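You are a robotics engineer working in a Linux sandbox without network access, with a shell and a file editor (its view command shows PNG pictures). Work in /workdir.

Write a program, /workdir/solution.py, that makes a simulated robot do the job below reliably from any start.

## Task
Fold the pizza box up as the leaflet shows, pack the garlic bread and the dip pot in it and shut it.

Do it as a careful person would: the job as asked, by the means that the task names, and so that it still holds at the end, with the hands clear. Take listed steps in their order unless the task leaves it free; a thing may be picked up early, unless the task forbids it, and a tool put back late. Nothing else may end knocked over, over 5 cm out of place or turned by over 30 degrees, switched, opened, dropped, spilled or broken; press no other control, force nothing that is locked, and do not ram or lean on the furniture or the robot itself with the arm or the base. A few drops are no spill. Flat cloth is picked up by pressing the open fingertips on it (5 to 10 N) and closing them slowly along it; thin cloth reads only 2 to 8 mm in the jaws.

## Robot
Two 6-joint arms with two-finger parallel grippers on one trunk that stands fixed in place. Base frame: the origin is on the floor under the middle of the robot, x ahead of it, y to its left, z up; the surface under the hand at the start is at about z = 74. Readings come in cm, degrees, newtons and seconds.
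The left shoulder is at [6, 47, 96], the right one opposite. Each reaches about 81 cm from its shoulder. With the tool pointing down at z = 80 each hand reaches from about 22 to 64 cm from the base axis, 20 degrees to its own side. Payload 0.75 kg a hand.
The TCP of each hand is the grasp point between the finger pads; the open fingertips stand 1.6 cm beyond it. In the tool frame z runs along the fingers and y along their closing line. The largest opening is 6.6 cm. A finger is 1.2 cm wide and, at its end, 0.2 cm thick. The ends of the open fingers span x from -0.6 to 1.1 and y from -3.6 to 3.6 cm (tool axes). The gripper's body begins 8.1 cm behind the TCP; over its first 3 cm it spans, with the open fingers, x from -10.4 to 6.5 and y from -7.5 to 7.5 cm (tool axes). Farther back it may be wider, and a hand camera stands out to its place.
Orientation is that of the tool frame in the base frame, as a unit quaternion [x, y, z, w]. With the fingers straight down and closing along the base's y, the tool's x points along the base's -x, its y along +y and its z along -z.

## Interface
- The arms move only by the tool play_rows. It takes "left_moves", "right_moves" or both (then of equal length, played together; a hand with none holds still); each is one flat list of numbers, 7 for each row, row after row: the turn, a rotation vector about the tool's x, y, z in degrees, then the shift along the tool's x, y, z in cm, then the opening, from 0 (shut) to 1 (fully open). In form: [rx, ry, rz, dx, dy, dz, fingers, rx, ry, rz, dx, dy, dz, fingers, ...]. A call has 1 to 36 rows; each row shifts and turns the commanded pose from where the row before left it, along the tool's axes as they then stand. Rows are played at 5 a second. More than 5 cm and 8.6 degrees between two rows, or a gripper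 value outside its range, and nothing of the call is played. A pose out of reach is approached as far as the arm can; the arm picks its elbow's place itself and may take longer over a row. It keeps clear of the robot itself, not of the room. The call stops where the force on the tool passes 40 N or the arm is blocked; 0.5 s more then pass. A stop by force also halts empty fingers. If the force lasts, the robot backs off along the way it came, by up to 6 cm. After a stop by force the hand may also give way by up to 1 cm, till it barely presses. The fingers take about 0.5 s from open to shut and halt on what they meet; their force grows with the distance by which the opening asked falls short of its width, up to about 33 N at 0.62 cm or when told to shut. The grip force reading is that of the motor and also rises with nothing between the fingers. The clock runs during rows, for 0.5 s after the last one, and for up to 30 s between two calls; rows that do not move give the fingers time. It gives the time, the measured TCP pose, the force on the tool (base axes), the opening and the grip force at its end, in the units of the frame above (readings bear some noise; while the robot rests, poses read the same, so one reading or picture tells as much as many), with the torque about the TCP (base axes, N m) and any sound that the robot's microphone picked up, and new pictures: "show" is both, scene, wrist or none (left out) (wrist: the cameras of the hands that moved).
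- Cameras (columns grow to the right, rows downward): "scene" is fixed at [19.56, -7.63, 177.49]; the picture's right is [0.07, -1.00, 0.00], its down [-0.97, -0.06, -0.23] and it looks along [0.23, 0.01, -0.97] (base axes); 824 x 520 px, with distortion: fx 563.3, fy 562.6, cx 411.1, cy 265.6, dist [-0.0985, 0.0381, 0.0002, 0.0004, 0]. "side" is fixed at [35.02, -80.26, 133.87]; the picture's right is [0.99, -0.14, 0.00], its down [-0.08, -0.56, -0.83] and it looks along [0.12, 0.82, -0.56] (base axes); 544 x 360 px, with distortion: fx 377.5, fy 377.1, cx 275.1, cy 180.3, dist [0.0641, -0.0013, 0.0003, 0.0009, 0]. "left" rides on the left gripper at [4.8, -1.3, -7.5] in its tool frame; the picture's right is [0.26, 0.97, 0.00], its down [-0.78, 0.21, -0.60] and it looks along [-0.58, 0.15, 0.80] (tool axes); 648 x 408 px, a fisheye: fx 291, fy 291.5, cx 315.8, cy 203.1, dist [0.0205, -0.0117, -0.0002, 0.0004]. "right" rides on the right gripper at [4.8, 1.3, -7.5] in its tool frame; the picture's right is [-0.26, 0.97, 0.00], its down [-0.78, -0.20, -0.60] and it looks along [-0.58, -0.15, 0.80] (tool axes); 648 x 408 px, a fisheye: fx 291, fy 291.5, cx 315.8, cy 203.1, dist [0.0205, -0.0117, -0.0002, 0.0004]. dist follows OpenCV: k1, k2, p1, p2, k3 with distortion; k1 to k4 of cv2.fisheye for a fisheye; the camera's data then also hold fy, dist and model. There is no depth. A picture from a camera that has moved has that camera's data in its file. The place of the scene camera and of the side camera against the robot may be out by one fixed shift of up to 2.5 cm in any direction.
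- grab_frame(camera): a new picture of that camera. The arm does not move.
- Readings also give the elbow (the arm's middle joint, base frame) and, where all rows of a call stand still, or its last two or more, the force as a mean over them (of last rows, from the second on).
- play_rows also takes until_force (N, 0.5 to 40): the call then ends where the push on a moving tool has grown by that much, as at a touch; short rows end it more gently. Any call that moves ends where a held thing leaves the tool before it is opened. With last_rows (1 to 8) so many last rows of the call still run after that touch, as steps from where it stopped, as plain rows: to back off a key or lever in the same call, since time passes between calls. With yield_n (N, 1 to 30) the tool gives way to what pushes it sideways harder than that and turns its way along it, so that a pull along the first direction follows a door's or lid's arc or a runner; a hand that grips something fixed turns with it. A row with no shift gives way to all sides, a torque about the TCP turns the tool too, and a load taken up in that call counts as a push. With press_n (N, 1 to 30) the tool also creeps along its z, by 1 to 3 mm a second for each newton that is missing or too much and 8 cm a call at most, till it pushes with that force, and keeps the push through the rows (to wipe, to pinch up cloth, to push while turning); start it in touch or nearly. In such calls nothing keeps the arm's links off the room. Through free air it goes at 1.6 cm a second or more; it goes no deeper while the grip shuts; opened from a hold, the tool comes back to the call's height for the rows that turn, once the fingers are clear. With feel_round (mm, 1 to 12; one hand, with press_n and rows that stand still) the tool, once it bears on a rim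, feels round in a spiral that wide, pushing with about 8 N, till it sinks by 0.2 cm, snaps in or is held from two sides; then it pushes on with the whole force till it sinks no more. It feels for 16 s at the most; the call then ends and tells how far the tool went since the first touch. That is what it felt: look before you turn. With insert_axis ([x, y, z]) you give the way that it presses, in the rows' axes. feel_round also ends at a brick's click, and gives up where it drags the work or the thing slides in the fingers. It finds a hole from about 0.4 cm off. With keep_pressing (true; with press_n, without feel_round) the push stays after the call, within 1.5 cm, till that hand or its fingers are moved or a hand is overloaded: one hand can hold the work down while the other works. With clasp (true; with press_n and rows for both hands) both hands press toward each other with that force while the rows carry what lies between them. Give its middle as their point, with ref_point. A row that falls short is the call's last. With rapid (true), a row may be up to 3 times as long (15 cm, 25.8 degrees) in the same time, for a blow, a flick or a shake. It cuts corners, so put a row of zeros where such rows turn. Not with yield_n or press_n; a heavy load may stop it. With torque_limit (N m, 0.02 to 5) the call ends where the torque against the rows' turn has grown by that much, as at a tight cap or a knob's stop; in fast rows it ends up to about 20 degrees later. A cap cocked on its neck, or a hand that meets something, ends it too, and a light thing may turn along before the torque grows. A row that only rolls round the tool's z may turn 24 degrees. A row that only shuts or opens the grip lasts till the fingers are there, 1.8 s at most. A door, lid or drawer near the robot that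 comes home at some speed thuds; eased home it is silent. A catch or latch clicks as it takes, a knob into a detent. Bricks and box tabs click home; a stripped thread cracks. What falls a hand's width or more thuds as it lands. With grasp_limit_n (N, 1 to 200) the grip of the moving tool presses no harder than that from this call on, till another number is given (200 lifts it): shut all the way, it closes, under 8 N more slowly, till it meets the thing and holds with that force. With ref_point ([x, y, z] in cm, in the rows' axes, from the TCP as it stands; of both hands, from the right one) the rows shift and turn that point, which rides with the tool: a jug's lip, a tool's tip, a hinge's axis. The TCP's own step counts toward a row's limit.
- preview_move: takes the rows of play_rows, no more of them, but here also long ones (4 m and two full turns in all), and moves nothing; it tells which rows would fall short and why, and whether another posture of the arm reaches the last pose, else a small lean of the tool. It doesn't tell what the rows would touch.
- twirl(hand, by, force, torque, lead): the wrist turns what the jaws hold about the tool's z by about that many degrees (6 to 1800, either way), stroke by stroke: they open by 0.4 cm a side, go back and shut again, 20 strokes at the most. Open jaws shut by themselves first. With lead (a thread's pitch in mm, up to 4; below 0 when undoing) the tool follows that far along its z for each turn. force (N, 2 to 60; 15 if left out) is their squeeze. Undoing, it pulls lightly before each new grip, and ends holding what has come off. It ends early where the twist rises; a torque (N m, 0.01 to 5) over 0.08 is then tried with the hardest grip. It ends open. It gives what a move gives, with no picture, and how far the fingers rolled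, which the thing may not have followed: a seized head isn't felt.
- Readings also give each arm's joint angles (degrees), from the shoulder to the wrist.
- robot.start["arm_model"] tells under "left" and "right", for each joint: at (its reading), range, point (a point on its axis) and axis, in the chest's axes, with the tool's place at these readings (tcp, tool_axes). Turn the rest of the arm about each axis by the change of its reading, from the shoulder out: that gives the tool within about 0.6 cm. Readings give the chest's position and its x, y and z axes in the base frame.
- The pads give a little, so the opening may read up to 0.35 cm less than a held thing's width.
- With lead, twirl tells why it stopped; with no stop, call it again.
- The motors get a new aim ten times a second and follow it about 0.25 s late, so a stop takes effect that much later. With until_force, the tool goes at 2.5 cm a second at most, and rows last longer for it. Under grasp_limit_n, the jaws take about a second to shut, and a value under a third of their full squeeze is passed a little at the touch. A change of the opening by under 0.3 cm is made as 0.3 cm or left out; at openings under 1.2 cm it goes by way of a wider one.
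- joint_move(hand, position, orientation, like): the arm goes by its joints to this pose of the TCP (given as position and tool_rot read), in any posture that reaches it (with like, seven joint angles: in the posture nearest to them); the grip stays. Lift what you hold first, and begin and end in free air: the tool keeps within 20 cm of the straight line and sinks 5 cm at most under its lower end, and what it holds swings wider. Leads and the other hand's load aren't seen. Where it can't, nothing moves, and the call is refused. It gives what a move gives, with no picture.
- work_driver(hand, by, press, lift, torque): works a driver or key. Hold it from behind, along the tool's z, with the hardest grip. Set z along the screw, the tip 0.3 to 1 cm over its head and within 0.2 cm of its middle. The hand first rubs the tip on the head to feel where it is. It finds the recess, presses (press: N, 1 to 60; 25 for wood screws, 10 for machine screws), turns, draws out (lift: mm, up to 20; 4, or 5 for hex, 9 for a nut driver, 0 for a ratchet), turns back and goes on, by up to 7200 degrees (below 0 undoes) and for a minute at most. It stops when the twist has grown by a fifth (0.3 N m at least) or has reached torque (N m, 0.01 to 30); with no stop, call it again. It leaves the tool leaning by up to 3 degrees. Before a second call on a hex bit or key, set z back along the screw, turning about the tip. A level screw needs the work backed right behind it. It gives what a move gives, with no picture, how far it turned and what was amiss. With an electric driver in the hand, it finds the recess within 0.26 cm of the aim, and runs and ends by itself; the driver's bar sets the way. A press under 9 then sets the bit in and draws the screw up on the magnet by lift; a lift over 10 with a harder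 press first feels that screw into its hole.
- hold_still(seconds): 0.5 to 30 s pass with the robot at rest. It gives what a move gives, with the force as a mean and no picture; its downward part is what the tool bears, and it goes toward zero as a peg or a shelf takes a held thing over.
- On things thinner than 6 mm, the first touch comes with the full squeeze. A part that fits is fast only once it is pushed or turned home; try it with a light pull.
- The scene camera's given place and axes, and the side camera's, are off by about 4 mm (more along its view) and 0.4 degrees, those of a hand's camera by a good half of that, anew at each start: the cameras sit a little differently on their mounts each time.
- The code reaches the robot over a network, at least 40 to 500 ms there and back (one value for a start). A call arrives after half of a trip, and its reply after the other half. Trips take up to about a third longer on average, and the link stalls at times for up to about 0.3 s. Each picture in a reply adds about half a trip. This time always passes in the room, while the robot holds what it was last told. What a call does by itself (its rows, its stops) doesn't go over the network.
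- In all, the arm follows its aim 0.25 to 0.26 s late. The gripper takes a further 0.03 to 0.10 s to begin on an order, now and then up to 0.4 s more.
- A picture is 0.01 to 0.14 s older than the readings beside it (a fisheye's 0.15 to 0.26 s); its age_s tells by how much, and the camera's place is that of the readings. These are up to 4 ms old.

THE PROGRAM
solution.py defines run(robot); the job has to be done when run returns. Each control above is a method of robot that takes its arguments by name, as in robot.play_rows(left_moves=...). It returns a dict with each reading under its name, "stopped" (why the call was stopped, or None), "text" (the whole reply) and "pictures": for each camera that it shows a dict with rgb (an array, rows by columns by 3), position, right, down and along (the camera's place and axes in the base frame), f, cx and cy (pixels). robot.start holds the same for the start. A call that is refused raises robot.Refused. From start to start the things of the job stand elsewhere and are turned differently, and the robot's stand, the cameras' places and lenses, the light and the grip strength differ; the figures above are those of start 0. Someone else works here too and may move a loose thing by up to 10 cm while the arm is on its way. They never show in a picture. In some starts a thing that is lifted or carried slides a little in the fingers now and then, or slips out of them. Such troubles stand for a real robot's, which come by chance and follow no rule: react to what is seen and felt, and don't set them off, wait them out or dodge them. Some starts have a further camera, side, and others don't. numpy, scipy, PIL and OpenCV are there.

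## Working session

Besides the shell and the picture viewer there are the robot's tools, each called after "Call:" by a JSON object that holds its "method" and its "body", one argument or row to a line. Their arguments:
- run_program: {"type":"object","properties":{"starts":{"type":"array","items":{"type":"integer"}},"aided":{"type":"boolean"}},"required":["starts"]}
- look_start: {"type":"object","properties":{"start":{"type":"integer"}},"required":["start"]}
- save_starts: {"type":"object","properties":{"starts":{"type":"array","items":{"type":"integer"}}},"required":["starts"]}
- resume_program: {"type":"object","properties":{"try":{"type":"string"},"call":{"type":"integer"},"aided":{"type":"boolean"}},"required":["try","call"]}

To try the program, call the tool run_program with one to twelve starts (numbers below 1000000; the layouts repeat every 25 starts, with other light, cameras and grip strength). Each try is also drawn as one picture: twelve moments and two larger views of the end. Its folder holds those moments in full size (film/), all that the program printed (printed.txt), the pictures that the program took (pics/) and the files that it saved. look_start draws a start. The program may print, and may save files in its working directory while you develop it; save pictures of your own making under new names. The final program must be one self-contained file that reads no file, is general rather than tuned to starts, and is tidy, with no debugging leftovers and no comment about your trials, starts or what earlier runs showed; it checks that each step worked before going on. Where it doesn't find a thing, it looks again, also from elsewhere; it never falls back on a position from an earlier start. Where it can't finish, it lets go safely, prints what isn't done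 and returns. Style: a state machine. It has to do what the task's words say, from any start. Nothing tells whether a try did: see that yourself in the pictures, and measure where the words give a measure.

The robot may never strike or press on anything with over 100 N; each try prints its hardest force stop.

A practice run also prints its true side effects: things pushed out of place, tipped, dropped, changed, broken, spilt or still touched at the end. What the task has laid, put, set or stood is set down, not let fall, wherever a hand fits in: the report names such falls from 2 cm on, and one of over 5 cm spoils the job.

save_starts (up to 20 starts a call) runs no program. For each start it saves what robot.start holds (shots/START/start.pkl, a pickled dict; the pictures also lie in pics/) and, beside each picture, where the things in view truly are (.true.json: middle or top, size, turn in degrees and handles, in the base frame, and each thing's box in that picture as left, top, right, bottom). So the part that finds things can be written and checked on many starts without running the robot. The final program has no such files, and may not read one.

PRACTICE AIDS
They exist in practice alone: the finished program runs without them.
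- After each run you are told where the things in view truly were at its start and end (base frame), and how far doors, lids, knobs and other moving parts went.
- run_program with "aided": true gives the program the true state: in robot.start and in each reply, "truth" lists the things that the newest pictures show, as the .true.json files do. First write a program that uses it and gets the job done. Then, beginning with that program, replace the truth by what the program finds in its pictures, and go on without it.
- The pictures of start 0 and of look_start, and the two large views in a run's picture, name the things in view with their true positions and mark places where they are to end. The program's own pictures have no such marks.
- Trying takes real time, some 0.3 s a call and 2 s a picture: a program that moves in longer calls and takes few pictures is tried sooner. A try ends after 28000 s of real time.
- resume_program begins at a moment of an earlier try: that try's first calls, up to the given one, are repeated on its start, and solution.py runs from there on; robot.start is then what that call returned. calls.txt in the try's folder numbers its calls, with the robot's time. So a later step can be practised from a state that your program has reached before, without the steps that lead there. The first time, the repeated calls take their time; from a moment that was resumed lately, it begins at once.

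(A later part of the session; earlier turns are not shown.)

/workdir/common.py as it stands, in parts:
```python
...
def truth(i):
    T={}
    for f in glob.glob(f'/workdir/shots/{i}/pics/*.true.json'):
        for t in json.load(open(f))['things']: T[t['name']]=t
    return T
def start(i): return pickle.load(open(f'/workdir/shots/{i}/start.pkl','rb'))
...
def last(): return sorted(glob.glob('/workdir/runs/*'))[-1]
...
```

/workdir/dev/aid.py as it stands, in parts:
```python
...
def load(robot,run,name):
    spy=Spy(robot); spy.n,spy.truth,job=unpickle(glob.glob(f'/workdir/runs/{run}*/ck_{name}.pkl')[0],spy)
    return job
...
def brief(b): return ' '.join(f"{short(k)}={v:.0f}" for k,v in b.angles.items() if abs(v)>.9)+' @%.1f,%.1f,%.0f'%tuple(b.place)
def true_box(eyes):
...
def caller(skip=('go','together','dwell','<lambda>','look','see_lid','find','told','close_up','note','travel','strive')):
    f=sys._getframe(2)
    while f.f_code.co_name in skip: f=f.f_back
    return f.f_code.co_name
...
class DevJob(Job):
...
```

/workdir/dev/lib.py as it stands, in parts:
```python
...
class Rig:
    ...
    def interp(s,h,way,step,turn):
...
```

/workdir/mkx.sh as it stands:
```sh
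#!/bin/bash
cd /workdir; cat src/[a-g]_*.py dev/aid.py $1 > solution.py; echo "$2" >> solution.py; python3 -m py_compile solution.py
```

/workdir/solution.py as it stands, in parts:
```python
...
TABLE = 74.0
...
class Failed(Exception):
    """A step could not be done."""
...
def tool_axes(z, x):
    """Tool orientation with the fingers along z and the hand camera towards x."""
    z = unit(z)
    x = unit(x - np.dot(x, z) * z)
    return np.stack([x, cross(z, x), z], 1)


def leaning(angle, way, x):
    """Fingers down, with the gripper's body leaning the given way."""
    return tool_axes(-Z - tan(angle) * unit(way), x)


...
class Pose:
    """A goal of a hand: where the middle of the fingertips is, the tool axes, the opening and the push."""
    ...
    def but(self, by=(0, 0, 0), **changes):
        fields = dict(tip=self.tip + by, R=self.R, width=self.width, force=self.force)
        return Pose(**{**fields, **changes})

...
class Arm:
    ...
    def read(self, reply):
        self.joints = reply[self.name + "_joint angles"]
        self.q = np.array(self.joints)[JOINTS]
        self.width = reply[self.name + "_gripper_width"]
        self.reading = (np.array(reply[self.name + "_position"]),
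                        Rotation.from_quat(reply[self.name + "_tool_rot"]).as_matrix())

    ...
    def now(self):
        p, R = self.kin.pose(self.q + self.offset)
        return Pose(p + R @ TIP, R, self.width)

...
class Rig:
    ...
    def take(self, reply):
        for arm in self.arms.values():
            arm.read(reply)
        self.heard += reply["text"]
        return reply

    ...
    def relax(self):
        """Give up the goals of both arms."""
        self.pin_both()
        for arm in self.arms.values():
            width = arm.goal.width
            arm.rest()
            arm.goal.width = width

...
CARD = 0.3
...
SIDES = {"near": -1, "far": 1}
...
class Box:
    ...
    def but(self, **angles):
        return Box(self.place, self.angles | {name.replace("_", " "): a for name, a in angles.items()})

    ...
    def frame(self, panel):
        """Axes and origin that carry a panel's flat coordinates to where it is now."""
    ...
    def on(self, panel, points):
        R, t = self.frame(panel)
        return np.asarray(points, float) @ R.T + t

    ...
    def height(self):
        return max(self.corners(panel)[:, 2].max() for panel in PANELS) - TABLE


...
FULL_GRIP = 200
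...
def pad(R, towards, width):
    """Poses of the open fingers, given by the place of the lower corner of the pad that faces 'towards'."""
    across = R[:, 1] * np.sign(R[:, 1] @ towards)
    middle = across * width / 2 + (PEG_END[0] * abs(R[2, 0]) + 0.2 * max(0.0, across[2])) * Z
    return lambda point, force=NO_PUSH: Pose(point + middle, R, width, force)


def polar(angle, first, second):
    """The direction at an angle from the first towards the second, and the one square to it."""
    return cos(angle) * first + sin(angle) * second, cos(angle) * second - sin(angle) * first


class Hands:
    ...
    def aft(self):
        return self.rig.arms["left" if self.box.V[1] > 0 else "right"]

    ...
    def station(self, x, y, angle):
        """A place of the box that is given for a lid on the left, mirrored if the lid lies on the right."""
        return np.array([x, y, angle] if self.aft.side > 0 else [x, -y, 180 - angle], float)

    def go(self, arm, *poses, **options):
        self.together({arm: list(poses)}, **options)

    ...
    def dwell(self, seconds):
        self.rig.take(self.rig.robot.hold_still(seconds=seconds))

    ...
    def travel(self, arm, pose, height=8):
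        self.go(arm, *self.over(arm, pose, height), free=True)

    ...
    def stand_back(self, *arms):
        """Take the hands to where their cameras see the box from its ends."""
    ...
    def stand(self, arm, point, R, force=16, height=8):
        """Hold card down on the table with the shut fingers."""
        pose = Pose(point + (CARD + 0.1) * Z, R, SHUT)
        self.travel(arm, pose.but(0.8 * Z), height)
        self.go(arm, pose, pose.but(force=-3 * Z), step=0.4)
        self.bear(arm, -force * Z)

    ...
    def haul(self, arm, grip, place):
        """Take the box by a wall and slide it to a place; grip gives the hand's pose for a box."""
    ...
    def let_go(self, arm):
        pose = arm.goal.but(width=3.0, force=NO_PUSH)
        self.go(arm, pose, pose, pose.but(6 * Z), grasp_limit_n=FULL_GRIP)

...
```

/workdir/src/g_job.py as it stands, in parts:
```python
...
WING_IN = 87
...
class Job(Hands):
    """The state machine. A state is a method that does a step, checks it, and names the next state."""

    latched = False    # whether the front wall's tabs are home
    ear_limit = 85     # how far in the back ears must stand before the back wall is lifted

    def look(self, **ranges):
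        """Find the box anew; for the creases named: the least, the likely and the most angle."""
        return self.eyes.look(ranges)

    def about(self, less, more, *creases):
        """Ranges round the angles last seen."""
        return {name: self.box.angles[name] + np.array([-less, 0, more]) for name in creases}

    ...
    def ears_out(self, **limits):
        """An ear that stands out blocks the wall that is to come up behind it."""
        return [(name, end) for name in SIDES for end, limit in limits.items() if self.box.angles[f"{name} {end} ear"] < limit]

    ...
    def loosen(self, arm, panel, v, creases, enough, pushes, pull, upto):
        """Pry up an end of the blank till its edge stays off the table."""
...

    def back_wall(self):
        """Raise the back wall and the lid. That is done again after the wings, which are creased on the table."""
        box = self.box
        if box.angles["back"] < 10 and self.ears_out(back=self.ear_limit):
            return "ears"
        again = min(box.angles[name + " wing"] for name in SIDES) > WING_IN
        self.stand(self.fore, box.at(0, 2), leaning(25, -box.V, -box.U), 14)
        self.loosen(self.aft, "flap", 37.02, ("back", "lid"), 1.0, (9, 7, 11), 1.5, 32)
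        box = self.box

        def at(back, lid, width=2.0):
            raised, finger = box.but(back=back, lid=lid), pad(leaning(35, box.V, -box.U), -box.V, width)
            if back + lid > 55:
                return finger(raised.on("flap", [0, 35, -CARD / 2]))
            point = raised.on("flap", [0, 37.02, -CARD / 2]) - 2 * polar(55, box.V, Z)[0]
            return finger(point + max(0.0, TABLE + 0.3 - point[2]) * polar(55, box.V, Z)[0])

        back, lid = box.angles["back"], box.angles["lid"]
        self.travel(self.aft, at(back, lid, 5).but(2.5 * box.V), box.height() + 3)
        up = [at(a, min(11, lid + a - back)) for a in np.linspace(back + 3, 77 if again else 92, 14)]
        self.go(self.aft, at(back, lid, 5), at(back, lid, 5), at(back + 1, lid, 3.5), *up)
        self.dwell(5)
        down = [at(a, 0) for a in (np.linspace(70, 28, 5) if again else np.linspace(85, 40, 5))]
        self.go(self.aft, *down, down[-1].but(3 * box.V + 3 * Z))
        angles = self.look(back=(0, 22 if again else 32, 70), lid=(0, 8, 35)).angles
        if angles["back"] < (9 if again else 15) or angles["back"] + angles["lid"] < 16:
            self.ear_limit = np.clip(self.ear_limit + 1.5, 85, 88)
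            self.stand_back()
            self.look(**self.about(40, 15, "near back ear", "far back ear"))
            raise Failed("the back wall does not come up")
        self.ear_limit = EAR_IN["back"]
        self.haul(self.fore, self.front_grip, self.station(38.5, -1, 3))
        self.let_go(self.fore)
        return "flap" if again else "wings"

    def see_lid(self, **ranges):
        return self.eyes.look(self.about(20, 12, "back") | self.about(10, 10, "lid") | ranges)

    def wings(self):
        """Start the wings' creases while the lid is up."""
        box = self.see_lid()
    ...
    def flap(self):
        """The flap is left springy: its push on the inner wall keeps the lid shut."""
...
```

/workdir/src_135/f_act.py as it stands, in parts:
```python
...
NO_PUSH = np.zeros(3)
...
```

```bash
cd /workdir; cat src/f_act.py; sed -n 420,640p src/g_job.py; cat src/h_main.py
```

```text
# ---------------------------------------------------------------- what the hands do

SHUT = 0.3                        # opening of the fingers when they serve as one peg
PEG_END = np.array([0.52, 0.37])  # half size of that peg's end along the tool's x and y
NO_PUSH = np.zeros(3)
FULL_GRIP = 200


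def peg(R, towards):
    """Poses of the shut fingers, given by the place of their lower corner on the side 'towards'."""
    corner = PEG_END @ np.abs(towards @ R[:, :2]) * towards - PEG_END @ np.abs(R[2, :2]) * Z
    return lambda point, force=NO_PUSH: Pose(point - corner, R, SHUT, force)


def pad(R, towards, width):
    """Poses of the open fingers, given by the place of the lower corner of the pad that faces 'towards'."""
    across = R[:, 1] * np.sign(R[:, 1] @ towards)
    middle = across * width / 2 + (PEG_END[0] * abs(R[2, 0]) + 0.2 * max(0.0, across[2])) * Z
    return lambda point, force=NO_PUSH: Pose(point + middle, R, width, force)


def polar(angle, first, second):
    """The direction at an angle from the first towards the second, and the one square to it."""
    return cos(angle) * first + sin(angle) * second, cos(angle) * second - sin(angle) * first


class Hands:
    """The moves that the steps are made of. The fore hand is on the side of the front wall, the aft hand on the lid's."""

    def __init__(self, rig, eyes):
        self.rig, self.eyes = rig, eyes

    @property
    def box(self):
        return self.eyes.box

    @property
    def aft(self):
        return self.rig.arms["left" if self.box.V[1] > 0 else "right"]

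    @property
    def fore(self):
        return self.other(self.aft)

    def other(self, arm):
        return self.rig.arms["right" if arm.side > 0 else "left"]

    def own(self, arm):
        """Along the box, towards the arm's own side."""
        return self.box.V if arm is self.aft else -self.box.V

    def station(self, x, y, angle):
        """A place of the box that is given for a lid on the left, mirrored if the lid lies on the right."""
        return np.array([x, y, angle] if self.aft.side > 0 else [x, -y, 180 - angle], float)

    def go(self, arm, *poses, **options):
        self.together({arm: list(poses)}, **options)

    def together(self, paths, **options):
        if not self.rig.move(paths, **options):
            raise Failed("the robot stopped")

    def strive(self, arm, *poses, **options):
        """A move that may end at the force stop; the other hand then takes up its hold again."""
        holder = self.other(arm)
        hold = holder.goal.force
        if self.rig.move({arm: list(poses)}, **options):
            return True
        self.bear(holder, hold)
        return False

    def bear(self, arm, force):
        """Press on, and more lightly if the robot stops at that."""
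        if not any(self.rig.press(arm, share * force) for share in (1, 0.8, 0.6)):
            raise Failed("the robot stopped")

    def dwell(self, seconds):
        self.rig.take(self.rig.robot.hold_still(seconds=seconds))

    @staticmethod
    def over(arm, pose, height):
        """Waypoints to a pose: up, across and down."""
        start, end = (p.but(Z * max(0.0, TABLE + height - p.tip[2]), force=NO_PUSH) for p in (arm.goal, pose))
        return [start, *arm.across(start, end), pose]

    def travel(self, arm, pose, height=8):
        self.go(arm, *self.over(arm, pose, height), free=True)

    @staticmethod
    def aside(arm):
        """A pose out of the scene camera's way."""
        return Pose([22, arm.side * 64, TABLE + 24], DOWN, OPENING)

    def step_aside(self):
        self.together({arm: self.over(arm, self.aside(arm), 20) for arm in self.rig.arms.values()}, free=True)

    def stand_back(self, *arms):
        """Take the hands to where their cameras see the box from its ends."""
        paths = {}
        for arm in arms or self.rig.arms.values():
            height = self.box.height() + 4 if arm is self.aft else 11
            way = unit([-0.45, arm.side, 0])
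            pose = Pose([27.5, arm.side * (28 if arm is self.aft else 24), TABLE + max(14, height)], leaning(12, way, way), OPENING)
            *rise, last = self.over(arm, pose, max(10, height))
            paths[arm] = [p.but(width=arm.goal.width) for p in rise] + [last]
        self.together(paths, free=True, grasp_limit_n=FULL_GRIP)

    def stand(self, arm, point, R, force=16, height=8):
        """Hold card down on the table with the shut fingers."""
        pose = Pose(point + (CARD + 0.1) * Z, R, SHUT)
        self.travel(arm, pose.but(0.8 * Z), height)
        self.go(arm, pose, pose.but(force=-3 * Z), step=0.4)
        self.bear(arm, -force * Z)

    @staticmethod
    def relief(arm, point, most=25):
        """Slope of the fingers away from the shoulder that keeps the arm from stretching."""
        reach = (point - arm.shoulder) * [1, 1, 0]
        return unit(reach) * tan(np.clip((np.linalg.norm(reach) - 47) * 2.5, 0, most))

    def slide(self, place, force=8):
        """Push the flat blank along the table with the shut fingers of both hands: first round, then straight."""
        box = self.box
        pivot, swing = box.at(0, 9), place[2] - box.place[2]
        turning = [np.r_[(pivot + turn(Z * a) @ (box.origin - pivot))[:2], box.place[2] + a]
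                   for a in np.linspace(0, swing, 2 + int(abs(swing) / 4))]
        shifting = np.linspace(turning[-1], place, 2 + int(np.linalg.norm(place - turning[-1])))
        inward = np.clip(29 - box.at(0, 22)[0], 0, 6)
        down, along = {}, {}
        for arm, spot in ((self.fore, (0, -4, CARD)), (self.aft, (inward, 22 - inward, CARD))):
            def touch(point, push=NO_PUSH):
                return Pose(point, tool_axes(-Z + self.relief(arm, point), -X - 0.5 * unit(point - arm.shoulder)), SHUT, push)

            first = touch(box.at(*spot))
            down[arm], along[arm] = self.over(arm, first.but(0.8 * Z), 6), [first, *[first.but(force=-force * Z)] * 3]
            for places in (turning, shifting):
                points = [Box(place).at(*spot) for place in places]
                push = force * (0.6 * unit(points[-1] - points[0] + 1e-6) - Z)
                along[arm] += [touch(point, push) for point in points + points[-1:] * 2]
            along[arm] += [touch(points[-1]), touch(points[-1] + 4 * Z)]
        self.together(down, free=True)
        self.together(along, step=2)

    def meet(self, arm, finger, edge, out, height):
        """Feel along the table for a panel's edge. Returns how far from the expected place the fingertips stop.

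        Fingers that rise off the table start again with more weight; fingers that come down on the card, farther out."""
        def at(reach, level, force=NO_PUSH):
            return finger(edge + reach * out + level * Z, force)

        def felt():
            return np.array([out, Z]) @ (arm.now().tip - at(0, 0).tip)

        gap, weight, floor = 1.1, 2.5, 0
        for attempt in range(4):
            self.travel(arm, at(gap, 0.6), 1 if attempt else height)
            self.strive(arm, at(gap, 0), at(gap, -0.1, -2.5 * Z), step=0.35)
            floor = np.clip(felt()[1], -0.3, 0.2)
            self.strive(arm, at(gap - 0.2, floor, -weight * Z), at(0, floor, -weight * Z - 2 * out), step=0.35)
            reach, rise = felt() - [0, floor]
            for push in (5.5, 6.5, 7, 7.5, 8):
                if rise > 0.2 or reach < -0.9:
                    break
                before = reach
                self.strive(arm, at(min(reach, 0.3) - 0.15, floor, -weight * Z - push * out), ease=2)
                reach, rise = felt() - [0, floor]
                if push == 8 or (push > 6 and before - reach < 0.1 and reach < 0.75 and rise < 0.2):
                    return min(reach, 0.6) * out + floor * Z
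            gap, weight = (gap, weight + 0.8) if rise > 0.2 else (gap + 0.4, weight)
        return floor * Z

    def lean_on(self, arm, finger, edge, out, push):
        """Push on the edge with the full force. Returns how much farther the fingertips have come, if they had stuck short."""
        came = np.zeros(3)
        for _ in range(2):
            self.strive(arm, *[finger(edge + came, share * (-2 * Z - push * out)) for share in (0.5, 1, 1)])
            on = (finger(edge + came).tip - arm.now().tip) @ out
            if on < 0.25:
                break
            came -= min(on, 0.8) * out
        return came

    @staticmethod
    def rim(finger, hinge, out, length, angle, push, pull):
        """The fingertips at the rim of a panel that stands at the angle; they push towards the crease and pull round it."""
        along, round_ = polar(angle, out, Z)
        point = (hinge + (length - np.interp(angle, [45, 90, 130, 155], [0, 0.9, 0.8, 1.1])) * along
                 + np.interp(angle, [45, 100], [-0.1, 0.15]) * Z - np.interp(angle, [0, 90], [0, 0.15]) * round_
                 + np.interp(angle, [45, 75, 100], [0, 0.5, 0]) * out)
        return finger(point, pull * min(1, angle / 12) * round_ - push * np.interp(angle, [20, 45, 90], [1, 0.5, 0]) * along)

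    def pry(self, arm, finger, hinge, out, length, push, pull, upto, height, brace=0):
        """Lift a panel off the table by the friction of the fingertips on its edge, and let it spring back.

        The other hand holds the card down, and braces it against the push where that arm would give way."""
        holder = self.other(arm)
        hold = holder.goal.force
        hinge = hinge + self.meet(arm, finger, hinge + length * out, out, height)
        if brace:
            self.bear(holder, hold + brace * out)
        hinge = hinge + self.lean_on(arm, finger, hinge + length * out, out, push)
        lift = [self.rim(finger, hinge, out, length, a, push, pull * np.interp(a, [20, 36], [1, 0.6]))
                for a in [*np.linspace(0, upto, 7), upto]]
        clear = finger(hinge + (length + 1.5) * out + (length * sin(upto) + 0.3) * Z)
        if not self.strive(arm, *lift, clear, step=1.5):
            self.go(arm, arm.goal.but(out), clear)
        if brace:
            self.bear(holder, hold)

    def sweep(self, arm, R, hinge, out, length, start, upto, push, last, height, heel=0):
        """Turn a panel that stands off the table up and over, and stay there till the crease has set.

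        Towards the end the hand heels back by that angle, which spares it the joints' friction of reaching out."""
        finger = peg(R, -out)
        reach = length - np.interp(start, [30, 60], [0, 0.8])
        under = min(1.1, reach * sin(start)) - (length - reach) * sin(start)

        def at(angle, push, pull):
            heeled = turn(cross(Z, out) * np.interp(angle, [100, upto], [0, heel])) @ R
            return self.rim(peg(heeled, -out), hinge, out, reach, angle, push, pull).but(-np.interp(angle, [50, 90], [under, 0]) * Z)

        if start < 15:
            self.meet(arm, finger, hinge + length * out, out, height)
        else:
            self.travel(arm, at(start, 0, 0).but((1.5 + (length - reach) + 0.8 * sin(start)) * out + 0.3 * Z), height)
        angles = np.linspace(start, upto, int((upto - start) / 8) + 2)
        pulls = np.interp(angles, [start, start + 8, upto - 14, upto], [3, 4.5, 4.5, last])
        rows = [at(start, push / 2, 0), *[at(a, push, pull) for a, pull in zip(angles, pulls)]]
        if not self.strive(arm, *rows):
            upto = min(angles, key=lambda a: np.linalg.norm(at(a, 0, 0).tip - arm.goal.tip))
        self.dwell(6)
        back = [at(a, 0, 0) for a in np.linspace(upto - 10, 0.55 * upto, 5)]
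        self.go(arm, *back, back[-1].but(2.5 * out + 0.5 * Z), step=1.2)

    def haul(self, arm, grip, place):
        """Take the box by a wall and slide it to a place; grip gives the hand's pose for a box."""
        start = self.box.place
        pose = grip(self.box)
        self.travel(arm, pose.but(width=4.5))
        self.go(arm, *[pose.but(width=w) for w in (3, 1.5, 0, 0)], grasp_limit_n=22)
        self.go(arm, *[grip(Box(start + t * (place - start))) for t in np.linspace(0, 1, 5)], step=2, swing=5, free=True)
        self.eyes.expect(place)

    def side_grip(self, arm, sign, v):
        way = 1 if arm is self.aft else -1
        return lambda box: Pose(box.at(sign * 9.17, v, 2.8), leaning(25 + 3 * sign, way * box.V, -way * box.V), 0)

    @staticmethod
    def front_grip(box):
        return Pose(box.at(0, -9.3, 2), leaning(12, -box.V, -box.U), 0)

    def let_go(self, arm):
        pose = arm.goal.but(width=3.0, force=NO_PUSH)
        self.go(arm, pose, pose, pose.but(6 * Z), grasp_limit_n=FULL_GRIP)

    def fork(self, arm, at, start, upto, up, height, wait=6):
        """Take a panel loosely between the fingers, turn it about its crease, wait, and let it spring back.

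        'at' gives the hand's pose for an angle of the panel and a share of the pull."""
        first = at(start, 0)
        self.travel(arm, first.but(5 * up, width=5), height)
        self.go(arm, first.but(width=5), first.but(width=2.5), first, first,
                *[at(a, 1) for a in np.linspace(start + 5, upto, int((upto - start) / 10))], step=1.3)
        self.dwell(wait)
        back = [at(a, 0).but(width=w) for a, w in zip(np.linspace(upto - 5, 0.54 * upto, 6), (1.3, 1.4, 1.6, 1.9, 2.2, 2.4))]
        self.go(arm, *back, step=2)
        return back[-1]

            last = self.fork(self.aft, at, box.angles["flap"], 116, up, box.height() + 4, 4)
            self.go(self.aft, last.but(-5 * last.R[:, 2]))
        raise Failed("the flap does not take its crease")

    # -------- the bread and the pot

    def grasp_for(self, arm, thing, place, way):
        """Tool axes for taking a thing and for setting it down lengthwise along 'way', leaning that way."""
        def strain(point, R):
            q, stretch = arm.posture(Pose(point, R, 0))
            return (max(0, stretch - 52) ** 2 + max(0, 22 - stretch) ** 2 + max(0, 28 - q[4]) + max(0, q[4] - 100)
                    + max(0, abs(q[5]) - 150))

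        best = (np.inf,)
        for end in thing.ends():
            for lean, tip in itertools.product((0, 10, 20, 30), (0, -6, 6, -12, 12)):
                R = turn(end * tip) @ leaning(lean, end, end)
                S = turn(Z * np.degrees(np.arctan2(cross(end, way)[2], end @ way))) @ R
                roll = abs(arm.posture(Pose(thing.centre, R, 0))[0][5])
                cost = strain(thing.centre, R) + strain(place, S) + 0.05 * lean + 0.05 * tip ** 2 + roll / 200
                best = min(best, (cost, R, S), key=lambda choice: choice[0])
        return best[1:]

    def hover(self, arm, name, place, way):
        """Bring the open hand over a thing. Returns its poses for taking the thing and for setting it down."""
        thing = unconfirmed = None
        for _ in range(6):
            thing = before = thing or self.find(name)
            R, S = self.grasp_for(arm, thing, place, way)
            lift = (0.35 + 0.52 * abs(R[2, 0]) + 3.3 * abs(R[2, 1])) * Z
            near = np.linalg.norm(arm.goal.tip - thing.centre) < 9
            self.travel(arm, Pose(thing.centre + lift + 5 * Z, R, OPENING), 0 if near else self.box.height() + 5)
            self.rig.settle(arm)
            thing = self.eyes.close_up(thing, arm) or unconfirmed
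            unconfirmed = None if thing else before
            if thing and thing.distance(before) < 0.5:
                return Pose(thing.centre + lift, R, OPENING), Pose(place + lift, S, 0)
        raise Failed(f"the {name} does not stay in its place")

    def carry(self, name, place, way, route=()):
        """Take a thing, carry it low by way of some points, and set it down."""
        arm = self.rig.arms[CARRIER[name]]
        grasp, down = self.hover(arm, name, place, way)
        self.go(arm, grasp.but(2 * Z), grasp, step=1)
        for _ in range(7):
            before = arm.width
            self.go(arm, *[grasp.but(width=0)] * 4, grasp_limit_n=SQUEEZE[name])
            if before - arm.width < 0.12:
                if arm.width < HELD[1]:
                    break
                grasp, down = grasp.but(0.2 * Z), down.but(0.2 * Z)    # fingers that rub on the table do not close
        width = arm.width
        if HELD[0] < width < HELD[1]:
            self.go(arm, grasp.but(1.5 * Z, width=0), step=0.8, free=True, carrying=True)
        if not HELD[0] < arm.width < HELD[1] or width - arm.width > 0.4:
            raise Failed(f"the {name} is not in the fingers")
        stops = [arm.goal.but(Z), *[down.but(point - place) for point in route or [place + 2.5 * Z]]]
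        legs = [pose for a, b in zip(stops, stops[1:]) for pose in arm.across(a, b)]
        if not self.rig.move({arm: [stops[0], *legs, down.but(1.5 * Z)]}, free=True, carrying=True):
            if not self.grips(arm, name, width):
                raise Failed(f"the {name} has slipped out of the fingers")
            self.go(arm, *self.over(arm, down.but(1.5 * Z), stops[-1].tip[2] - TABLE), free=True, carrying=True)
        self.go(arm, down, down.but(-0.1 * Z), step=0.5, carrying=True)
        free = down.but(width=min(OPENING, arm.width + 1.2))
        self.go(arm, free, free, free, free.but(8 * Z), grasp_limit_n=FULL_GRIP)

    def grips(self, arm, name, width):
        """Whether the jaws, squeezing anew, still stand at about that width."""
        self.go(arm, *[arm.goal.but(width=0)] * 4, grasp_limit_n=SQUEEZE[name])
        return width - arm.width < 0.4

    def pack(self):
        for name in ("dip pot", "garlic bread"):
            arm = self.rig.arms[CARRIER[name]]
            box = self.see_lid()
            if not self.packed(name):
                u, v = (3.3, 3.5 if arm is self.aft else -3.5) if name == "dip pot" else (-2.8, 0.3)
                route = [(18, 24, 2.5), (15, 13, 6.3)] if arm is self.aft else [(u + 6, -26, 2.5), (u + 3, -19, 6.3)]
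                self.carry(name, box.at(u, v, CARD), self.own(arm), [box.at(*point) for point in route + [(u, v, 6.3)]])
                self.stand_back()
                if not self.packed(name):
                    raise Failed(f"the {name} does not lie in the box")
        return "shut"

    def packed(self, name):
        u, v, _ = np.abs(self.box.local(self.find(name).outline())).max(0)
        return u < 7.8 and v < 8.5

    # -------- shutting

    def shut(self):
        if not self.is_shut():
            self.lower_lid()
            for _ in range(4):
                if self.tuck():
                    break
            self.stand_back()
            self.dwell(3)
            self.look(back=(20, 88, 95), lid=(20, 94, 100), flap=(20, 85, 100))
            if not self.is_shut():
                raise Failed("the lid does not stay shut")
        return "done"

    def is_shut(self):
        angles = self.box.angles
        return angles["back"] > 80 and angles["back"] + angles["lid"] > 173

    def on_lid(self, back, lid, radius, lean, width=SHUT):
        """The aft hand's upper finger on the outside of the lid, at a radius from the lid's crease."""
        box, R = self.box, leaning(lean, self.box.V, -self.box.U)
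        point = box.but(back=back, lid=lid).on("lid", [0, 14.55 + radius, -0.27])
        return Pose(point - R[:, 1] * np.sign(R[2, 1]) * (width / 2 + 0.1), R, width)

    def astride(self, lid, force=0, brace=0):
        """The aft hand with one finger on the lid and the other behind the back wall."""
        pose = self.on_lid(90, lid, 5.2, np.interp(lid, [55, 68, 80], [40, 37, 33]), OPENING)
        return pose.but(force=-force * Z - brace * self.box.V)

    def lower_lid(self):
        """Bring the lid over till it is ajar; the fore hand keeps the box from sliding away."""
        box, fore, aft = self.see_lid(), self.fore, self.aft
        stop = peg(leaning(50, -box.V, -box.U), box.V)
        self.travel(fore, stop(box.at(0, -10.6, 3.3)), 9)
        self.go(fore, stop(box.at(0, -9.9, 3.3)), step=0.4)
        back, lid = box.angles["back"], box.angles["lid"]
        steps = [(55, 5, 16, 48), (75, 14, 14, 45), (85, 25, 9, 45)]
        if back + lid < 50:
            steps = [(back, lid, 16.5, 50), (back + 10, lid, 16, 50), *steps]
        else:
            steps = [(back, lid, 10, 45), *[step for step in steps if step[0] + step[1] > back + lid]]
        behind = self.on_lid(*steps[0]).but(-1.6 * box.frame("lid")[0][:, 2])
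        self.travel(aft, behind.but(5 * box.V + Z), box.height() + 4)
        self.go(aft, behind)
        over = [*[self.on_lid(*step) for step in steps[1:]], self.on_lid(90, 40, 5.5, 42, 4)]
        self.go(aft, *over, self.astride(55), self.astride(68), step=1.2)

    def tuck(self):
        """The fore hand bends the flap in, leads it down behind the front wall and presses the lid home."""
        fore, aft = self.fore, self.aft
        R = leaning(38, -self.box.V, -self.box.U)
        clear = Pose(self.box.at(0, -15, 8), R, SHUT)
        self.go(fore, *fore.across(fore.goal, fore.goal.but(-2.5 * self.box.V)), clear, free=True)
        self.go(aft, self.astride(73), step=0.5)
        box = self.look(back=(80, 89, 95), lid=(55, 69, 85), flap=(30, 55, 85))
        back, lid, flap = (box.angles[name] for name in ("back", "lid", "flap"))

        def at(lid, flap, push=0, off=0):
            lowered = box.but(lid=lid, flap=flap)
            return Pose(lowered.on("flap", [0, 36.15, -CARD / 2 - 0.3 - off]), R, SHUT, push * lowered.frame("flap")[0][:, 2])

        self.go(fore, at(lid, flap, 0, 1.2), free=True)
        self.rig.settle(fore)
        sunk, shares = max(lid, min(lid + 3, 165 - back)), np.linspace(0, 1, 11)
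        self.together({fore: [at(np.interp(t, [0, 0.5], [lid, sunk]), flap + t * (107 - flap), 8 * t) for t in shares],
                       aft: [self.astride(73, 0, 5 * t) for t in shares]}, step=5)
        lids = np.linspace(sunk, 170 - back, 6)[1:]
        self.together({fore: [at(a, 102, 8) for a in lids], aft: [self.astride(a, 5, 5) for a in lids]}, step=5)
        self.go(aft, self.astride(82, 9, 5))
        clear = fore.goal.but(-2.5 * box.V + Z, force=NO_PUSH)
        self.together({fore: [fore.goal.but(force=NO_PUSH), clear], aft: [self.astride(82, 9)]}, step=0.6)
        angles = self.look(back=(78, 88, 95), lid=(70, 88, 97), flap=(20, 85, 105)).angles
        if angles["flap"] < 55 or angles["back"] + angles["lid"] < 169.5:
            return False

        def press(height, force=0):
            return Pose(box.at(0, -6.5, height), leaning(25, -box.V, -box.U), SHUT, -force * Z)

        self.go(fore, clear.but(5 * Z), press(11))
        heights = np.linspace(8.5, 5.3, 6)
        self.together({fore: [press(h, 4) for h in heights], aft: [self.astride(a, 6) for a in np.linspace(82, 90, 6)]}, step=5)
        self.go(fore, press(5.2, 7))
        home = box.local(fore.now().tip)[2] < 6.0
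        if home:
            self.dwell(6)
            self.go(aft, self.astride(90).but(Z), self.astride(90).but(3 * Z + box.V), step=0.5)
        self.go(fore, press(5.8), press(9), step=0.6)
        return home

    # -------- running the states

    def withdraw(self):
        """Let go and lift the hands clear, by whichever way is free."""
        self.rig.relax()
        for arm in self.rig.arms.values():
            width = arm.goal.width if arm.goal.width >= SHUT else min(OPENING, arm.width + 2.5)
            for way in (-arm.goal.R[:, 2], Z, unit(arm.shoulder - arm.goal.tip)):
                with contextlib.suppress(Failed):
                    pose = arm.goal.but(width=width)
                    self.go(arm, pose, pose, pose, pose.but(6 * way), grasp_limit_n=FULL_GRIP)
                    break

    def look_again(self, state):
        if self.box is not None and state != "survey":
            self.stand_back()
            self.eyes.look({name: (-50 if name in EARS else -3, angle, 110) for name, angle in self.box.angles.items()
                            if name.split()[-1] in STATES[state][1]})

    def run(self, state="survey"):
        setbacks, lost = collections.Counter(), False
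        while state != "done" and setbacks[state] <= PATIENCE:
            try:
                if lost:
                    self.look_again(state)
                following, lost = getattr(self, state)(), False
                setbacks[state] += following in STATES and list(STATES).index(following) < list(STATES).index(state)
                state = following
            except (Failed, self.rig.robot.Refused) as trouble:
                print(f"Setback in {STATES[state][0]}: {trouble}.")
                setbacks[state] += 1
                lost = True
                self.withdraw()
        if state == "done":
            print("The box is folded, packed and shut.")
        else:
            print("Not done: " + "; ".join(task for task, _ in list(STATES.values())[list(STATES).index(state):]) + ".")


def run(robot):
    rig = Rig(robot)
    Job(rig, Eyes(rig)).run()
```

```bash
cd /workdir; cmp solution.py good_135.py && echo same; ls runs | tail -20
```

```text
same
136_start126
136_start127
136_start128
136_start130
136_start131
136_start132
136_start134
136_start138
137_start134
138_start134
139_start133
140_start133
141_start134
142_start134
143_start134
144_start134
145_start134
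146_start134
147_start134
148_start134
```

```bash
cd /workdir
cp -r src src_142; cp src_135/g_job.py src/g_job.py
python3 - <<'PY'
p='src/g_job.py'; s=open(p).read()
a=s.index('    def back_wall(self):'); b=s.index('    def see_lid(self')
new='''    def back_wall(self):
        """Raise the back wall and the lid. That is done again after the wings, which are creased on the table."""
        box = self.box
        if box.angles["back"] < 10 and self.ears_out(5, "back"):
            return "ears"
        again = min(box.angles[name + " wing"] for name in SIDES) > WING_IN
        self.stand(self.fore, box.at(0, 2), leaning(25, -box.V, -box.U), 14)
        self.loosen(self.aft, "flap", 37.02, ("back", "lid"), 1.0, (9, 7, 11), 1.5, 32)
        peak, down = (77, np.linspace(70, 28, 5)) if again else (92, np.linspace(85, 40, 5))
        back, lid = self.box.angles["back"], self.box.angles["lid"]
        self.travel(self.aft, self.under_flap(back, lid, 5).but(2.5 * box.V), self.box.height() + 3)
        (self.draw_lid_up if self.limp else self.push_lid_up)(back, lid, peak)
        down = [self.under_flap(a, 0) for a in down]
        self.go(self.aft, *down, down[-1].but(3 * box.V + 3 * Z))
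        angles = self.look(back=(0, 22 if again else 32, 70), lid=(0, 8, 35)).angles
        if angles["back"] < (9 if again else 15) or angles["back"] + angles["lid"] < 16:
            self.limp = True
            self.stand_back()
            self.look(**self.about(40, 15, "near back ear", "far back ear"))
            raise Failed("the back wall does not come up")
        self.haul(self.fore, self.front_grip, self.station(38.5, -1, 3))
        self.let_go(self.fore)
        return "flap" if again else "wings"

    def under_flap(self, back, lid, width=2.0):
        """The aft hand with its outer finger under the end of the flap."""
        box = self.box
        raised, finger = box.but(back=back, lid=lid), pad(leaning(35, box.V, -box.U), -box.V, width)
        if back + lid > 55:
            return finger(raised.on("flap", [0, 35, -CARD / 2]))
        point = raised.on("flap", [0, 37.02, -CARD / 2]) - 2 * polar(55, box.V, Z)[0]
        return finger(point + max(0.0, TABLE + 0.3 - point[2]) * polar(55, box.V, Z)[0])

    def push_lid_up(self, back, lid, peak):
        at = self.under_flap
        up = [at(a, min(11, lid + a - back)) for a in np.linspace(back + 3, peak, 14)]
        self.go(self.aft, at(back, lid, 5), at(back, lid, 5), at(back + 1, lid, 3.5), *up)
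        self.dwell(5)

    def draw_lid_up(self, back, lid, peak):
        """Pinch the flap and keep it taut, so that the back wall's crease gives and not the lid's."""
        box, at = self.box, self.under_flap

        def pinch(back, lid, pull=0):
            up = polar(back + lid, box.V, Z)[0]
            return Pose(box.but(back=back, lid=lid).on("flap", [0, 34.6, 0]), tool_axes(-up, -box.U), 0, pull * up)

        bent = max(lid, 45 - back)
        self.go(self.aft, at(back, lid, 5), at(back, lid, 5), *[at(back, a, 3.5) for a in np.linspace(lid, bent, 9)], step=1.5)
        self.go(self.aft, pinch(back, bent).but(width=2.5), *[pinch(back, bent)] * 5, grasp_limit_n=6)
        self.go(self.aft, *[pinch(back + t * (peak - back), np.interp(t, [0, 0.4], [bent, 10]), 4) for t in np.linspace(0, 1, 11)], step=2)
        self.dwell(5)
        loose = pinch(peak, 10).but(width=2.5)
        self.go(self.aft, loose, loose, loose, grasp_limit_n=FULL_GRIP)

'''
s=s[:a]+new+s[b:]
s=s.replace('''    latched = False    # whether the front wall's tabs are home
''','''    latched = False    # whether the front wall's tabs are home
    limp = False       # whether the lid's crease gives more easily than the back wall's
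''')
open(p,'w').write(s)
PY
cat > dev/exp_res.py <<'EOF'
def again_from(robot, run, ck, call, **flags):
    job=load(robot,run,ck); job.rig.robot.n=call
    job.rig.robot.truth.update({t["name"]:t for t in robot.start.get("truth") or []})
    job.rig.take(robot.start); job.rig.relax(); job.stand_back()
    for cam in job.rig.cameras: job.rig.robot.grab_frame(camera=cam)
    job.eyes.box=true_box(job.eyes); job.__dict__.update(flags)
    print('from',brief(job.eyes.box))
    return job
_note=DevJob.note
def seen_note(s,arms=(),tag=None):
    w=tag or caller()
    if w in('draw_lid_up','push_lid_up','dwelt'):
        s.rig.robot.grab_frame(camera='scene'); t=true_box(s.eyes); p=s.aft.now(); R,o=t.frame('flap')
        print('   ',w,s.rig.robot.n,'tip on flap',(p.tip-o)@R,'w%.1f'%s.aft.width,'back %.0f lid %.0f flap %.0f'%tuple(t.angles[k] for k in('back','lid','flap')),t.place, 'F%.0f'%np.linalg.norm(s.rig.robot.last[s.aft.name+'_contact_force']))
    _note(s,arms,w)
DevJob.note=seen_note
EOF
./mkx.sh dev/exp_res.py 'def run(robot):
    job=again_from(robot,"137_start134","back_wall2",707,limp=True,stop_at="flap"); job.run("back_wall")'
```

```text
(no output)
```

Call:
{"method": "resume_program", "body": {
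  "try": "136_start134",
  "call": 707,
  "aided": true
}}

```text
start 134: the program ran to its end; ended at 1258 s after 34 calls; force stops 0; side effects: none; picture: runs/149_start134/film.png
truly, at the start (base frame, cm): pizza box middle [42.1, -0.1, 74.1], turned 7.0 degrees; garlic bread middle [64.8, 45.7, 75.2], turned 167.0 degrees; pizza box inside top [42.1, 0.0, 74.3], turned 7.0 degrees; dip pot middle [50.8, -39.4, 75.1], turned 18.0 degrees; pizza box left back ear middle [29.1, 10.4, 74.1], turned to 0.0 degrees (shut 90.0, open 0.0); pizza box left side middle [30.6, -1.6, 74.1], turned to 0.0 degrees (shut 90.0, open 0.0); pizza box left front ear middle [32.1, -13.7, 74.1], turned to -0.0 degrees (shut 90.0, open 0.0); pizza box left lid wing middle [28.6, 22.4, 74.1], turned to 0.0 degrees (shut 90.0, open 0.0); pizza box back wall middle [40.6, 11.9, 74.1], turned to -0.0 degrees (shut 90.0, open 0.0); pizza box front wall middle [43.6, -12.2, 74.1], turned to -0.0 degrees (shut 90.0, open 0.0); pizza box lid middle [39.2, 23.4, 74.1], turned to 0.0 degrees (shut 90.0, open 0.0); pizza box wall top middle [44.0, -14.9, 74.1], turned to -0.0 degrees (shut 90.0, open 0.0); pizza box inner wall middle [44.3, -17.7, 74.1], turned to 0.0 degrees (shut 90.0, open 0.0); pizza box right back ear middle [52.1, 13.3, 74.1], turned to 0.0 degrees (shut 90.0, open 0.0); pizza box lid flap middle [37.8, 34.5, 74.1], turned to 0.0 degrees (shut 90.0, open 0.0); pizza box right lid wing middle [49.7, 25.0, 74.1], turned to 0.0 degrees (shut 90.0, open 0.0)
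truly, at the end (base frame, cm): pizza box middle [38.2, -0.5, 74.1], turned 3.0 degrees; garlic bread middle [64.8, 45.7, 75.2], turned 167.0 degrees; pizza box inside top [38.2, -0.3, 74.3], turned 3.0 degrees; dip pot middle [56.9, -48.9, 75.1], turned 18.0 degrees; pizza box wall top middle [38.7, -9.8, 79.1], turned to 90.2 degrees (shut 90.0, open 0.0); pizza box front wall middle [38.7, -10.2, 76.6], turned to 89.4 degrees (shut 90.0, open 0.0); pizza box inner wall middle [38.7, -9.5, 76.6], turned to 88.9 degrees (shut 90.0, open 0.0); pizza box right front ear middle [44.9, -9.5, 76.6], turned to 89.6 degrees (shut 90.0, open 0.0); pizza box left front ear middle [32.5, -10.2, 76.6], turned to 89.6 degrees (shut 90.0, open 0.0); pizza box lid flap middle [36.7, 28.4, 90.0], turned to -0.8 degrees (shut 90.0, open 0.0); pizza box right side middle [47.4, 0.0, 76.6], turned to 89.2 degrees (shut 90.0, open 0.0); pizza box left side middle [29.1, -1.0, 76.6], turned to 90.1 degrees (shut 90.0, open 0.0); pizza box lid middle [37.1, 20.3, 82.5], turned to 18.2 degrees (shut 90.0, open 0.0); pizza box right back ear middle [44.1, 9.2, 76.6], turned to 87.8 degrees (shut 90.0, open 0.0); pizza box left back ear middle [31.3, 8.6, 76.6], turned to 88.4 degrees (shut 90.0, open 0.0); pizza box right lid wing middle [45.5, 19.7, 84.1], turned to 101.9 degrees (shut 90.0, open 0.0)
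truly, parts that move: pizza box left back ear turns from 90 (shut) to 0 (open) degrees: 0 at the start, 0 to 88.5 on the way, 88.4 at the end; pizza box left side turns from 90 (shut) to 0 (open) degrees: 0 at the start, 0 to 90.1 on the way, 90.1 at the end; pizza box left front ear turns from 90 (shut) to 0 (open) degrees: -0 at the start, -0 to 89.6 on the way, 89.6 at the end; pizza box left lid wing turns from 90 (shut) to 0 (open) degrees: 0 at the start, 0 to 101.9 on the way, 101.8 at the end; pizza box back wall turns from 90 (shut) to 0 (open) degrees: -0 at the start, -0 to 70.6 on the way, 25.2 at the end; pizza box front wall turns from 90 (shut) to 0 (open) degrees: -0 at the start, -0 to 89.5 on the way, 89.4 at the end; pizza box lid turns from 90 (shut) to 0 (open) degrees: 0 at the start, 0 to 32.4 on the way, 18.2 at the end; pizza box wall top turns from 90 (shut) to 0 (open) degrees: -0 at the start, -0 to 90.4 on the way, 90.2 at the end
from front=89 top=89 inner=90 back=2 lid=13 flap=1 ns=90 nfe=90 nbe=88 nw=102 fs=89 ffe=90 fbe=82 fw=102 @35.0,2.1,-1
    draw_lid_up 724 tip on flap [-0.1 34.2  1.2] w3.5 back 11 lid 32 flap 1 [35.2  2.3 -0.5] F10
    draw_lid_up 726 tip on flap [-0.2 33.9 -0.1] w0.2 back 11 lid 32 flap 2 [35.2  2.3 -0.3] F4
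    draw_lid_up 728 tip on flap [-0.3 34.1  0.1] w0.2 back 70 lid 18 flap -1 [35.1  2.4 -1. ] F26
    dwelt 730 tip on flap [-0.3 34.2  0.2] w0.2 back 71 lid 18 flap -1 [35.2  2.4 -1. ] F20
    draw_lid_up 732 tip on flap [-0.1 34.9  1. ] w2.5 back 56 lid 32 flap -1 [35.2  2.3 -1. ] F6
back_wall 714  | back=25 lid=18
The box is folded, packed and shut.
```

```bash
cd /workdir; python3 - <<'PY'
p='src/g_job.py'; s=open(p).read()
a=s.index('        peak, down = (77'); b=s.index('        angles = self.look(back=(0, 22 if again')
s=s[:a]+'''        back, lid = self.box.angles["back"], self.box.angles["lid"]
        self.travel(self.aft, self.under_flap(back, lid, 5).but(2.5 * box.V), self.box.height() + 3)
        (self.draw_lid_up if self.limp else self.push_lid_up)(back, lid, *((77, 28) if again else (92, 40)))
        self.go(self.aft, self.aft.goal.but(3 * box.V + 3 * Z))
'''+s[b:]
a=s.index('    def push_lid_up('); b=s.index('    def see_lid(self')
s=s[:a]+'''    def push_lid_up(self, back, lid, peak, rest):
        at = self.under_flap
        up = [at(a, min(11, lid + a - back)) for a in np.linspace(back + 3, peak, 14)]
        self.go(self.aft, at(back, lid, 5), at(back, lid, 5), at(back + 1, lid, 3.5), *up)
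        self.dwell(5)
        self.go(self.aft, *[at(a, 0) for a in np.linspace(peak - 7, rest, 5)])

    def draw_lid_up(self, back, lid, peak, rest):
        """Pinch the flap and keep it taut, so that the back wall's crease gives and not the lid's."""
        box, at = self.box, self.under_flap

        def pinch(back, lid, pull=0):
            up = polar(back + lid, box.V, Z)[0]
            return Pose(box.but(back=back, lid=lid).on("flap", [0, 34.6, 0]), tool_axes(-up, -box.U), 0, pull * up)

        bent = max(lid, 35 - back)
        self.go(self.aft, at(back, lid, 5), at(back, lid, 5), *[at(back, a, 3.5) for a in np.linspace(lid, bent, 7)], step=1.5)
        self.go(self.aft, pinch(back, bent).but(width=3), *[pinch(back, bent)] * 5, grasp_limit_n=6)
        self.go(self.aft, *[pinch(back + t * (peak + 3 - back), np.interp(t, [0, 0.4], [bent, 10]), 4) for t in np.linspace(0, 1, 11)], step=2)
        self.dwell(5)
        self.go(self.aft, *[pinch(a, 10, 3) for a in np.linspace(peak - 4, rest - 4, 6)])
        self.go(self.aft, *[self.aft.goal.but(width=3, force=NO_PUSH)] * 3, grasp_limit_n=FULL_GRIP)

'''+s[b:]
open(p,'w').write(s)
PY
./mkx.sh dev/exp_res.py 'def run(robot):
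    job=again_from(robot,"137_start134","back_wall",512,limp=True); job.run("back_wall")'
```

```text
(no output)
```

Call:
{"method": "resume_program", "body": {
  "try": "136_start134",
  "call": 512,
  "aided": true
}}

```text
start 134: the program ran to its end; ended at 1329 s after 270 calls; force stops 0; side effects: none; picture: runs/150_start134/film.png
truly, at the start (base frame, cm): pizza box middle [42.1, -0.1, 74.1], turned 7.0 degrees; garlic bread middle [64.8, 45.7, 75.2], turned 167.0 degrees; pizza box inside top [42.1, 0.0, 74.3], turned 7.0 degrees; dip pot middle [50.8, -39.4, 75.1], turned 18.0 degrees; pizza box left back ear middle [29.1, 10.4, 74.1], turned to 0.0 degrees (shut 90.0, open 0.0); pizza box left side middle [30.6, -1.6, 74.1], turned to 0.0 degrees (shut 90.0, open 0.0); pizza box left front ear middle [32.1, -13.7, 74.1], turned to -0.0 degrees (shut 90.0, open 0.0); pizza box left lid wing middle [28.6, 22.4, 74.1], turned to 0.0 degrees (shut 90.0, open 0.0); pizza box back wall middle [40.6, 11.9, 74.1], turned to -0.0 degrees (shut 90.0, open 0.0); pizza box front wall middle [43.6, -12.2, 74.1], turned to -0.0 degrees (shut 90.0, open 0.0); pizza box lid middle [39.2, 23.4, 74.1], turned to 0.0 degrees (shut 90.0, open 0.0); pizza box wall top middle [44.0, -14.9, 74.1], turned to -0.0 degrees (shut 90.0, open 0.0); pizza box inner wall middle [44.3, -17.7, 74.1], turned to 0.0 degrees (shut 90.0, open 0.0); pizza box right back ear middle [52.1, 13.3, 74.1], turned to 0.0 degrees (shut 90.0, open 0.0); pizza box lid flap middle [37.8, 34.5, 74.1], turned to 0.0 degrees (shut 90.0, open 0.0); pizza box right lid wing middle [49.7, 25.0, 74.1], turned to 0.0 degrees (shut 90.0, open 0.0)
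truly, at the end (base frame, cm): pizza box middle [38.4, -1.4, 74.1], turned 3.0 degrees; pizza box inside top [38.3, -1.3, 74.3], turned 3.0 degrees; pizza box wall top middle [38.9, -10.8, 79.1], turned to 90.4 degrees (shut 90.0, open 0.0); pizza box front wall middle [38.9, -11.1, 76.6], turned to 89.4 degrees (shut 90.0, open 0.0); pizza box inner wall middle [38.8, -10.4, 76.6], turned to 88.9 degrees (shut 90.0, open 0.0); pizza box left side middle [29.2, -1.9, 76.6], turned to 90.1 degrees (shut 90.0, open 0.0); pizza box left lid wing middle [30.0, -1.5, 76.8], turned to 101.7 degrees (shut 90.0, open 0.0); pizza box back wall middle [37.8, 8.3, 76.6], turned to 87.6 degrees (shut 90.0, open 0.0); pizza box lid middle [38.3, -0.7, 78.7], turned to 94.4 degrees (shut 90.0, open 0.0); pizza box right lid wing middle [46.6, -0.5, 76.8], turned to 101.5 degrees (shut 90.0, open 0.0); pizza box right side middle [47.5, -0.9, 76.6], turned to 89.6 degrees (shut 90.0, open 0.0)
truly, parts that move: pizza box left back ear turns from 90 (shut) to 0 (open) degrees: 0 at the start, 0 to 90 on the way, 89.4 at the end; pizza box left side turns from 90 (shut) to 0 (open) degrees: 0 at the start, 0 to 90.2 on the way, 90.1 at the end; pizza box left front ear turns from 90 (shut) to 0 (open) degrees: -0 at the start, -0 to 89.6 on the way, 89.6 at the end; pizza box left lid wing turns from 90 (shut) to 0 (open) degrees: 0 at the start, 0 to 172 on the way, 101.7 at the end; pizza box back wall turns from 90 (shut) to 0 (open) degrees: -0 at the start, -0.1 to 90.5 on the way, 87.6 at the end; pizza box front wall turns from 90 (shut) to 0 (open) degrees: -0 at the start, -0 to 89.5 on the way, 89.4 at the end; pizza box lid turns from 90 (shut) to 0 (open) degrees: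 0 at the start, 0 to 94.5 on the way, 94.4 at the end; pizza box wall top turns from 90 (shut) to 0 (open) degrees: -0 at the start, -0 to 90.5 on the way, 90.4 at the end
from front=90 top=82 inner=97 lid=4 ns=90 nfe=90 nbe=88 fs=90 ffe=90 fbe=81 @35.4,1.9,-1
    draw_lid_up 529 tip on flap [ 0.1 34.4  0.9] w3.5 back 12 lid 21 flap 1 [35.6  2.1 -0.3] F10
    draw_lid_up 531 tip on flap [-0.4 34.  -0.1] w0.2 back 12 lid 20 flap 2 [35.6  2.1 -0.3] F3
    draw_lid_up 533 tip on flap [-0.3 34.7 -0.1] w0.3 back 90 lid 16 flap -1 [35.6  2.1 -1. ] F37
    dwelt 535 tip on flap [-0.3 34.7 -0.1] w0.2 back 90 lid 16 flap -1 [35.6  2.1 -1. ] F24
    draw_lid_up 537 tip on flap [-0.4 34.7  0. ] w0.2 back 40 lid 6 flap 0 [35.6  2.1 -1. ] F6
    draw_lid_up 539 tip on flap [-0.5 34.5  0.2] w3.0 back 39 lid 6 flap 0 [35.6  2.1 -1. ] F4
back_wall 519  | back=39
    dwelt 563 tip on flap [ 8.5 29.1  3. ] w0.7 back 29 lid 7 flap 0 [38.2 -0.4  4. ] F14
    dwelt 581 tip on flap [-8.9 28.6  1.6] w0.6 back 33 lid 7 flap 0 [38.4 -0.6  2. ] F11
    dwelt 594 tip on flap [-0.2 23.4  0.2] w0.4 back -0 lid 0 flap 0 [38.3 -0.6  1.5] F17
wings 548 F F | back=0 nw=47 fw=48
    dwelt 615 tip on flap [-0.1 26.9 -0.1] w0.2 back 2 lid 0 flap 0 [ 35.7 -29.1 -12.2] F24
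    dwelt 636 tip on flap [-6.8 28.2 -0.1] w0.2 back 2 lid 0 flap 0 [ 35.7 -28.8 -11.5] F15
crease_wings 600 S S | top=89 inner=90 nw=102 fw=102
    draw_lid_up 656 tip on flap [ 0.1 34.   0.7] w3.5 back 24 lid 7 flap 0 [35.7  2.6  0. ] F10
    draw_lid_up 658 tip on flap [-0.1 34.  -0. ] w0.2 back 23 lid 8 flap 3 [35.7  2.6  0. ] F3
    draw_lid_up 660 tip on flap [-0.4 34.6 -0.2] w0.2 back 79 lid 11 flap 0 [35.7  2.6 -1. ] F24
    dwelt 662 tip on flap [-0.4 34.6 -0.1] w0.2 back 79 lid 11 flap 0 [35.7  2.6 -1. ] F17
    draw_lid_up 664 tip on flap [-0.5 34.7 -0. ] w0.2 back 28 lid 6 flap -0 [35.7  2.6 -1. ] F5
    draw_lid_up 666 tip on flap [-0.6 34.5  1.1] w3.0 back 25 lid 6 flap -0 [35.7  2.6 -1. ] F5
back_wall 646  | back=21
    dwelt 684 tip on flap [-0.1 33.7 -0.2] w0.6 back 18 lid 6 flap 104 [38.5 -1.2  3.3] F11
flap 675 F | flap=58
pack 691  | 
    dwelt 773 tip on flap [-0.1 33.3 15.8] w6.6 back 88 lid 94 flap 85 [38.4 -1.7  3. ] F12
    dwelt 778 tip on flap [-9.4 21.  38.1] w6.6 back 88 lid 94 flap 85 [38.5 -1.7  3. ] F10
  ? 782 shut [-0.2 0.1 0.4] lid=94-8
shut 741  | back=88 lid=94 flap=85
The box is folded, packed and shut.
```

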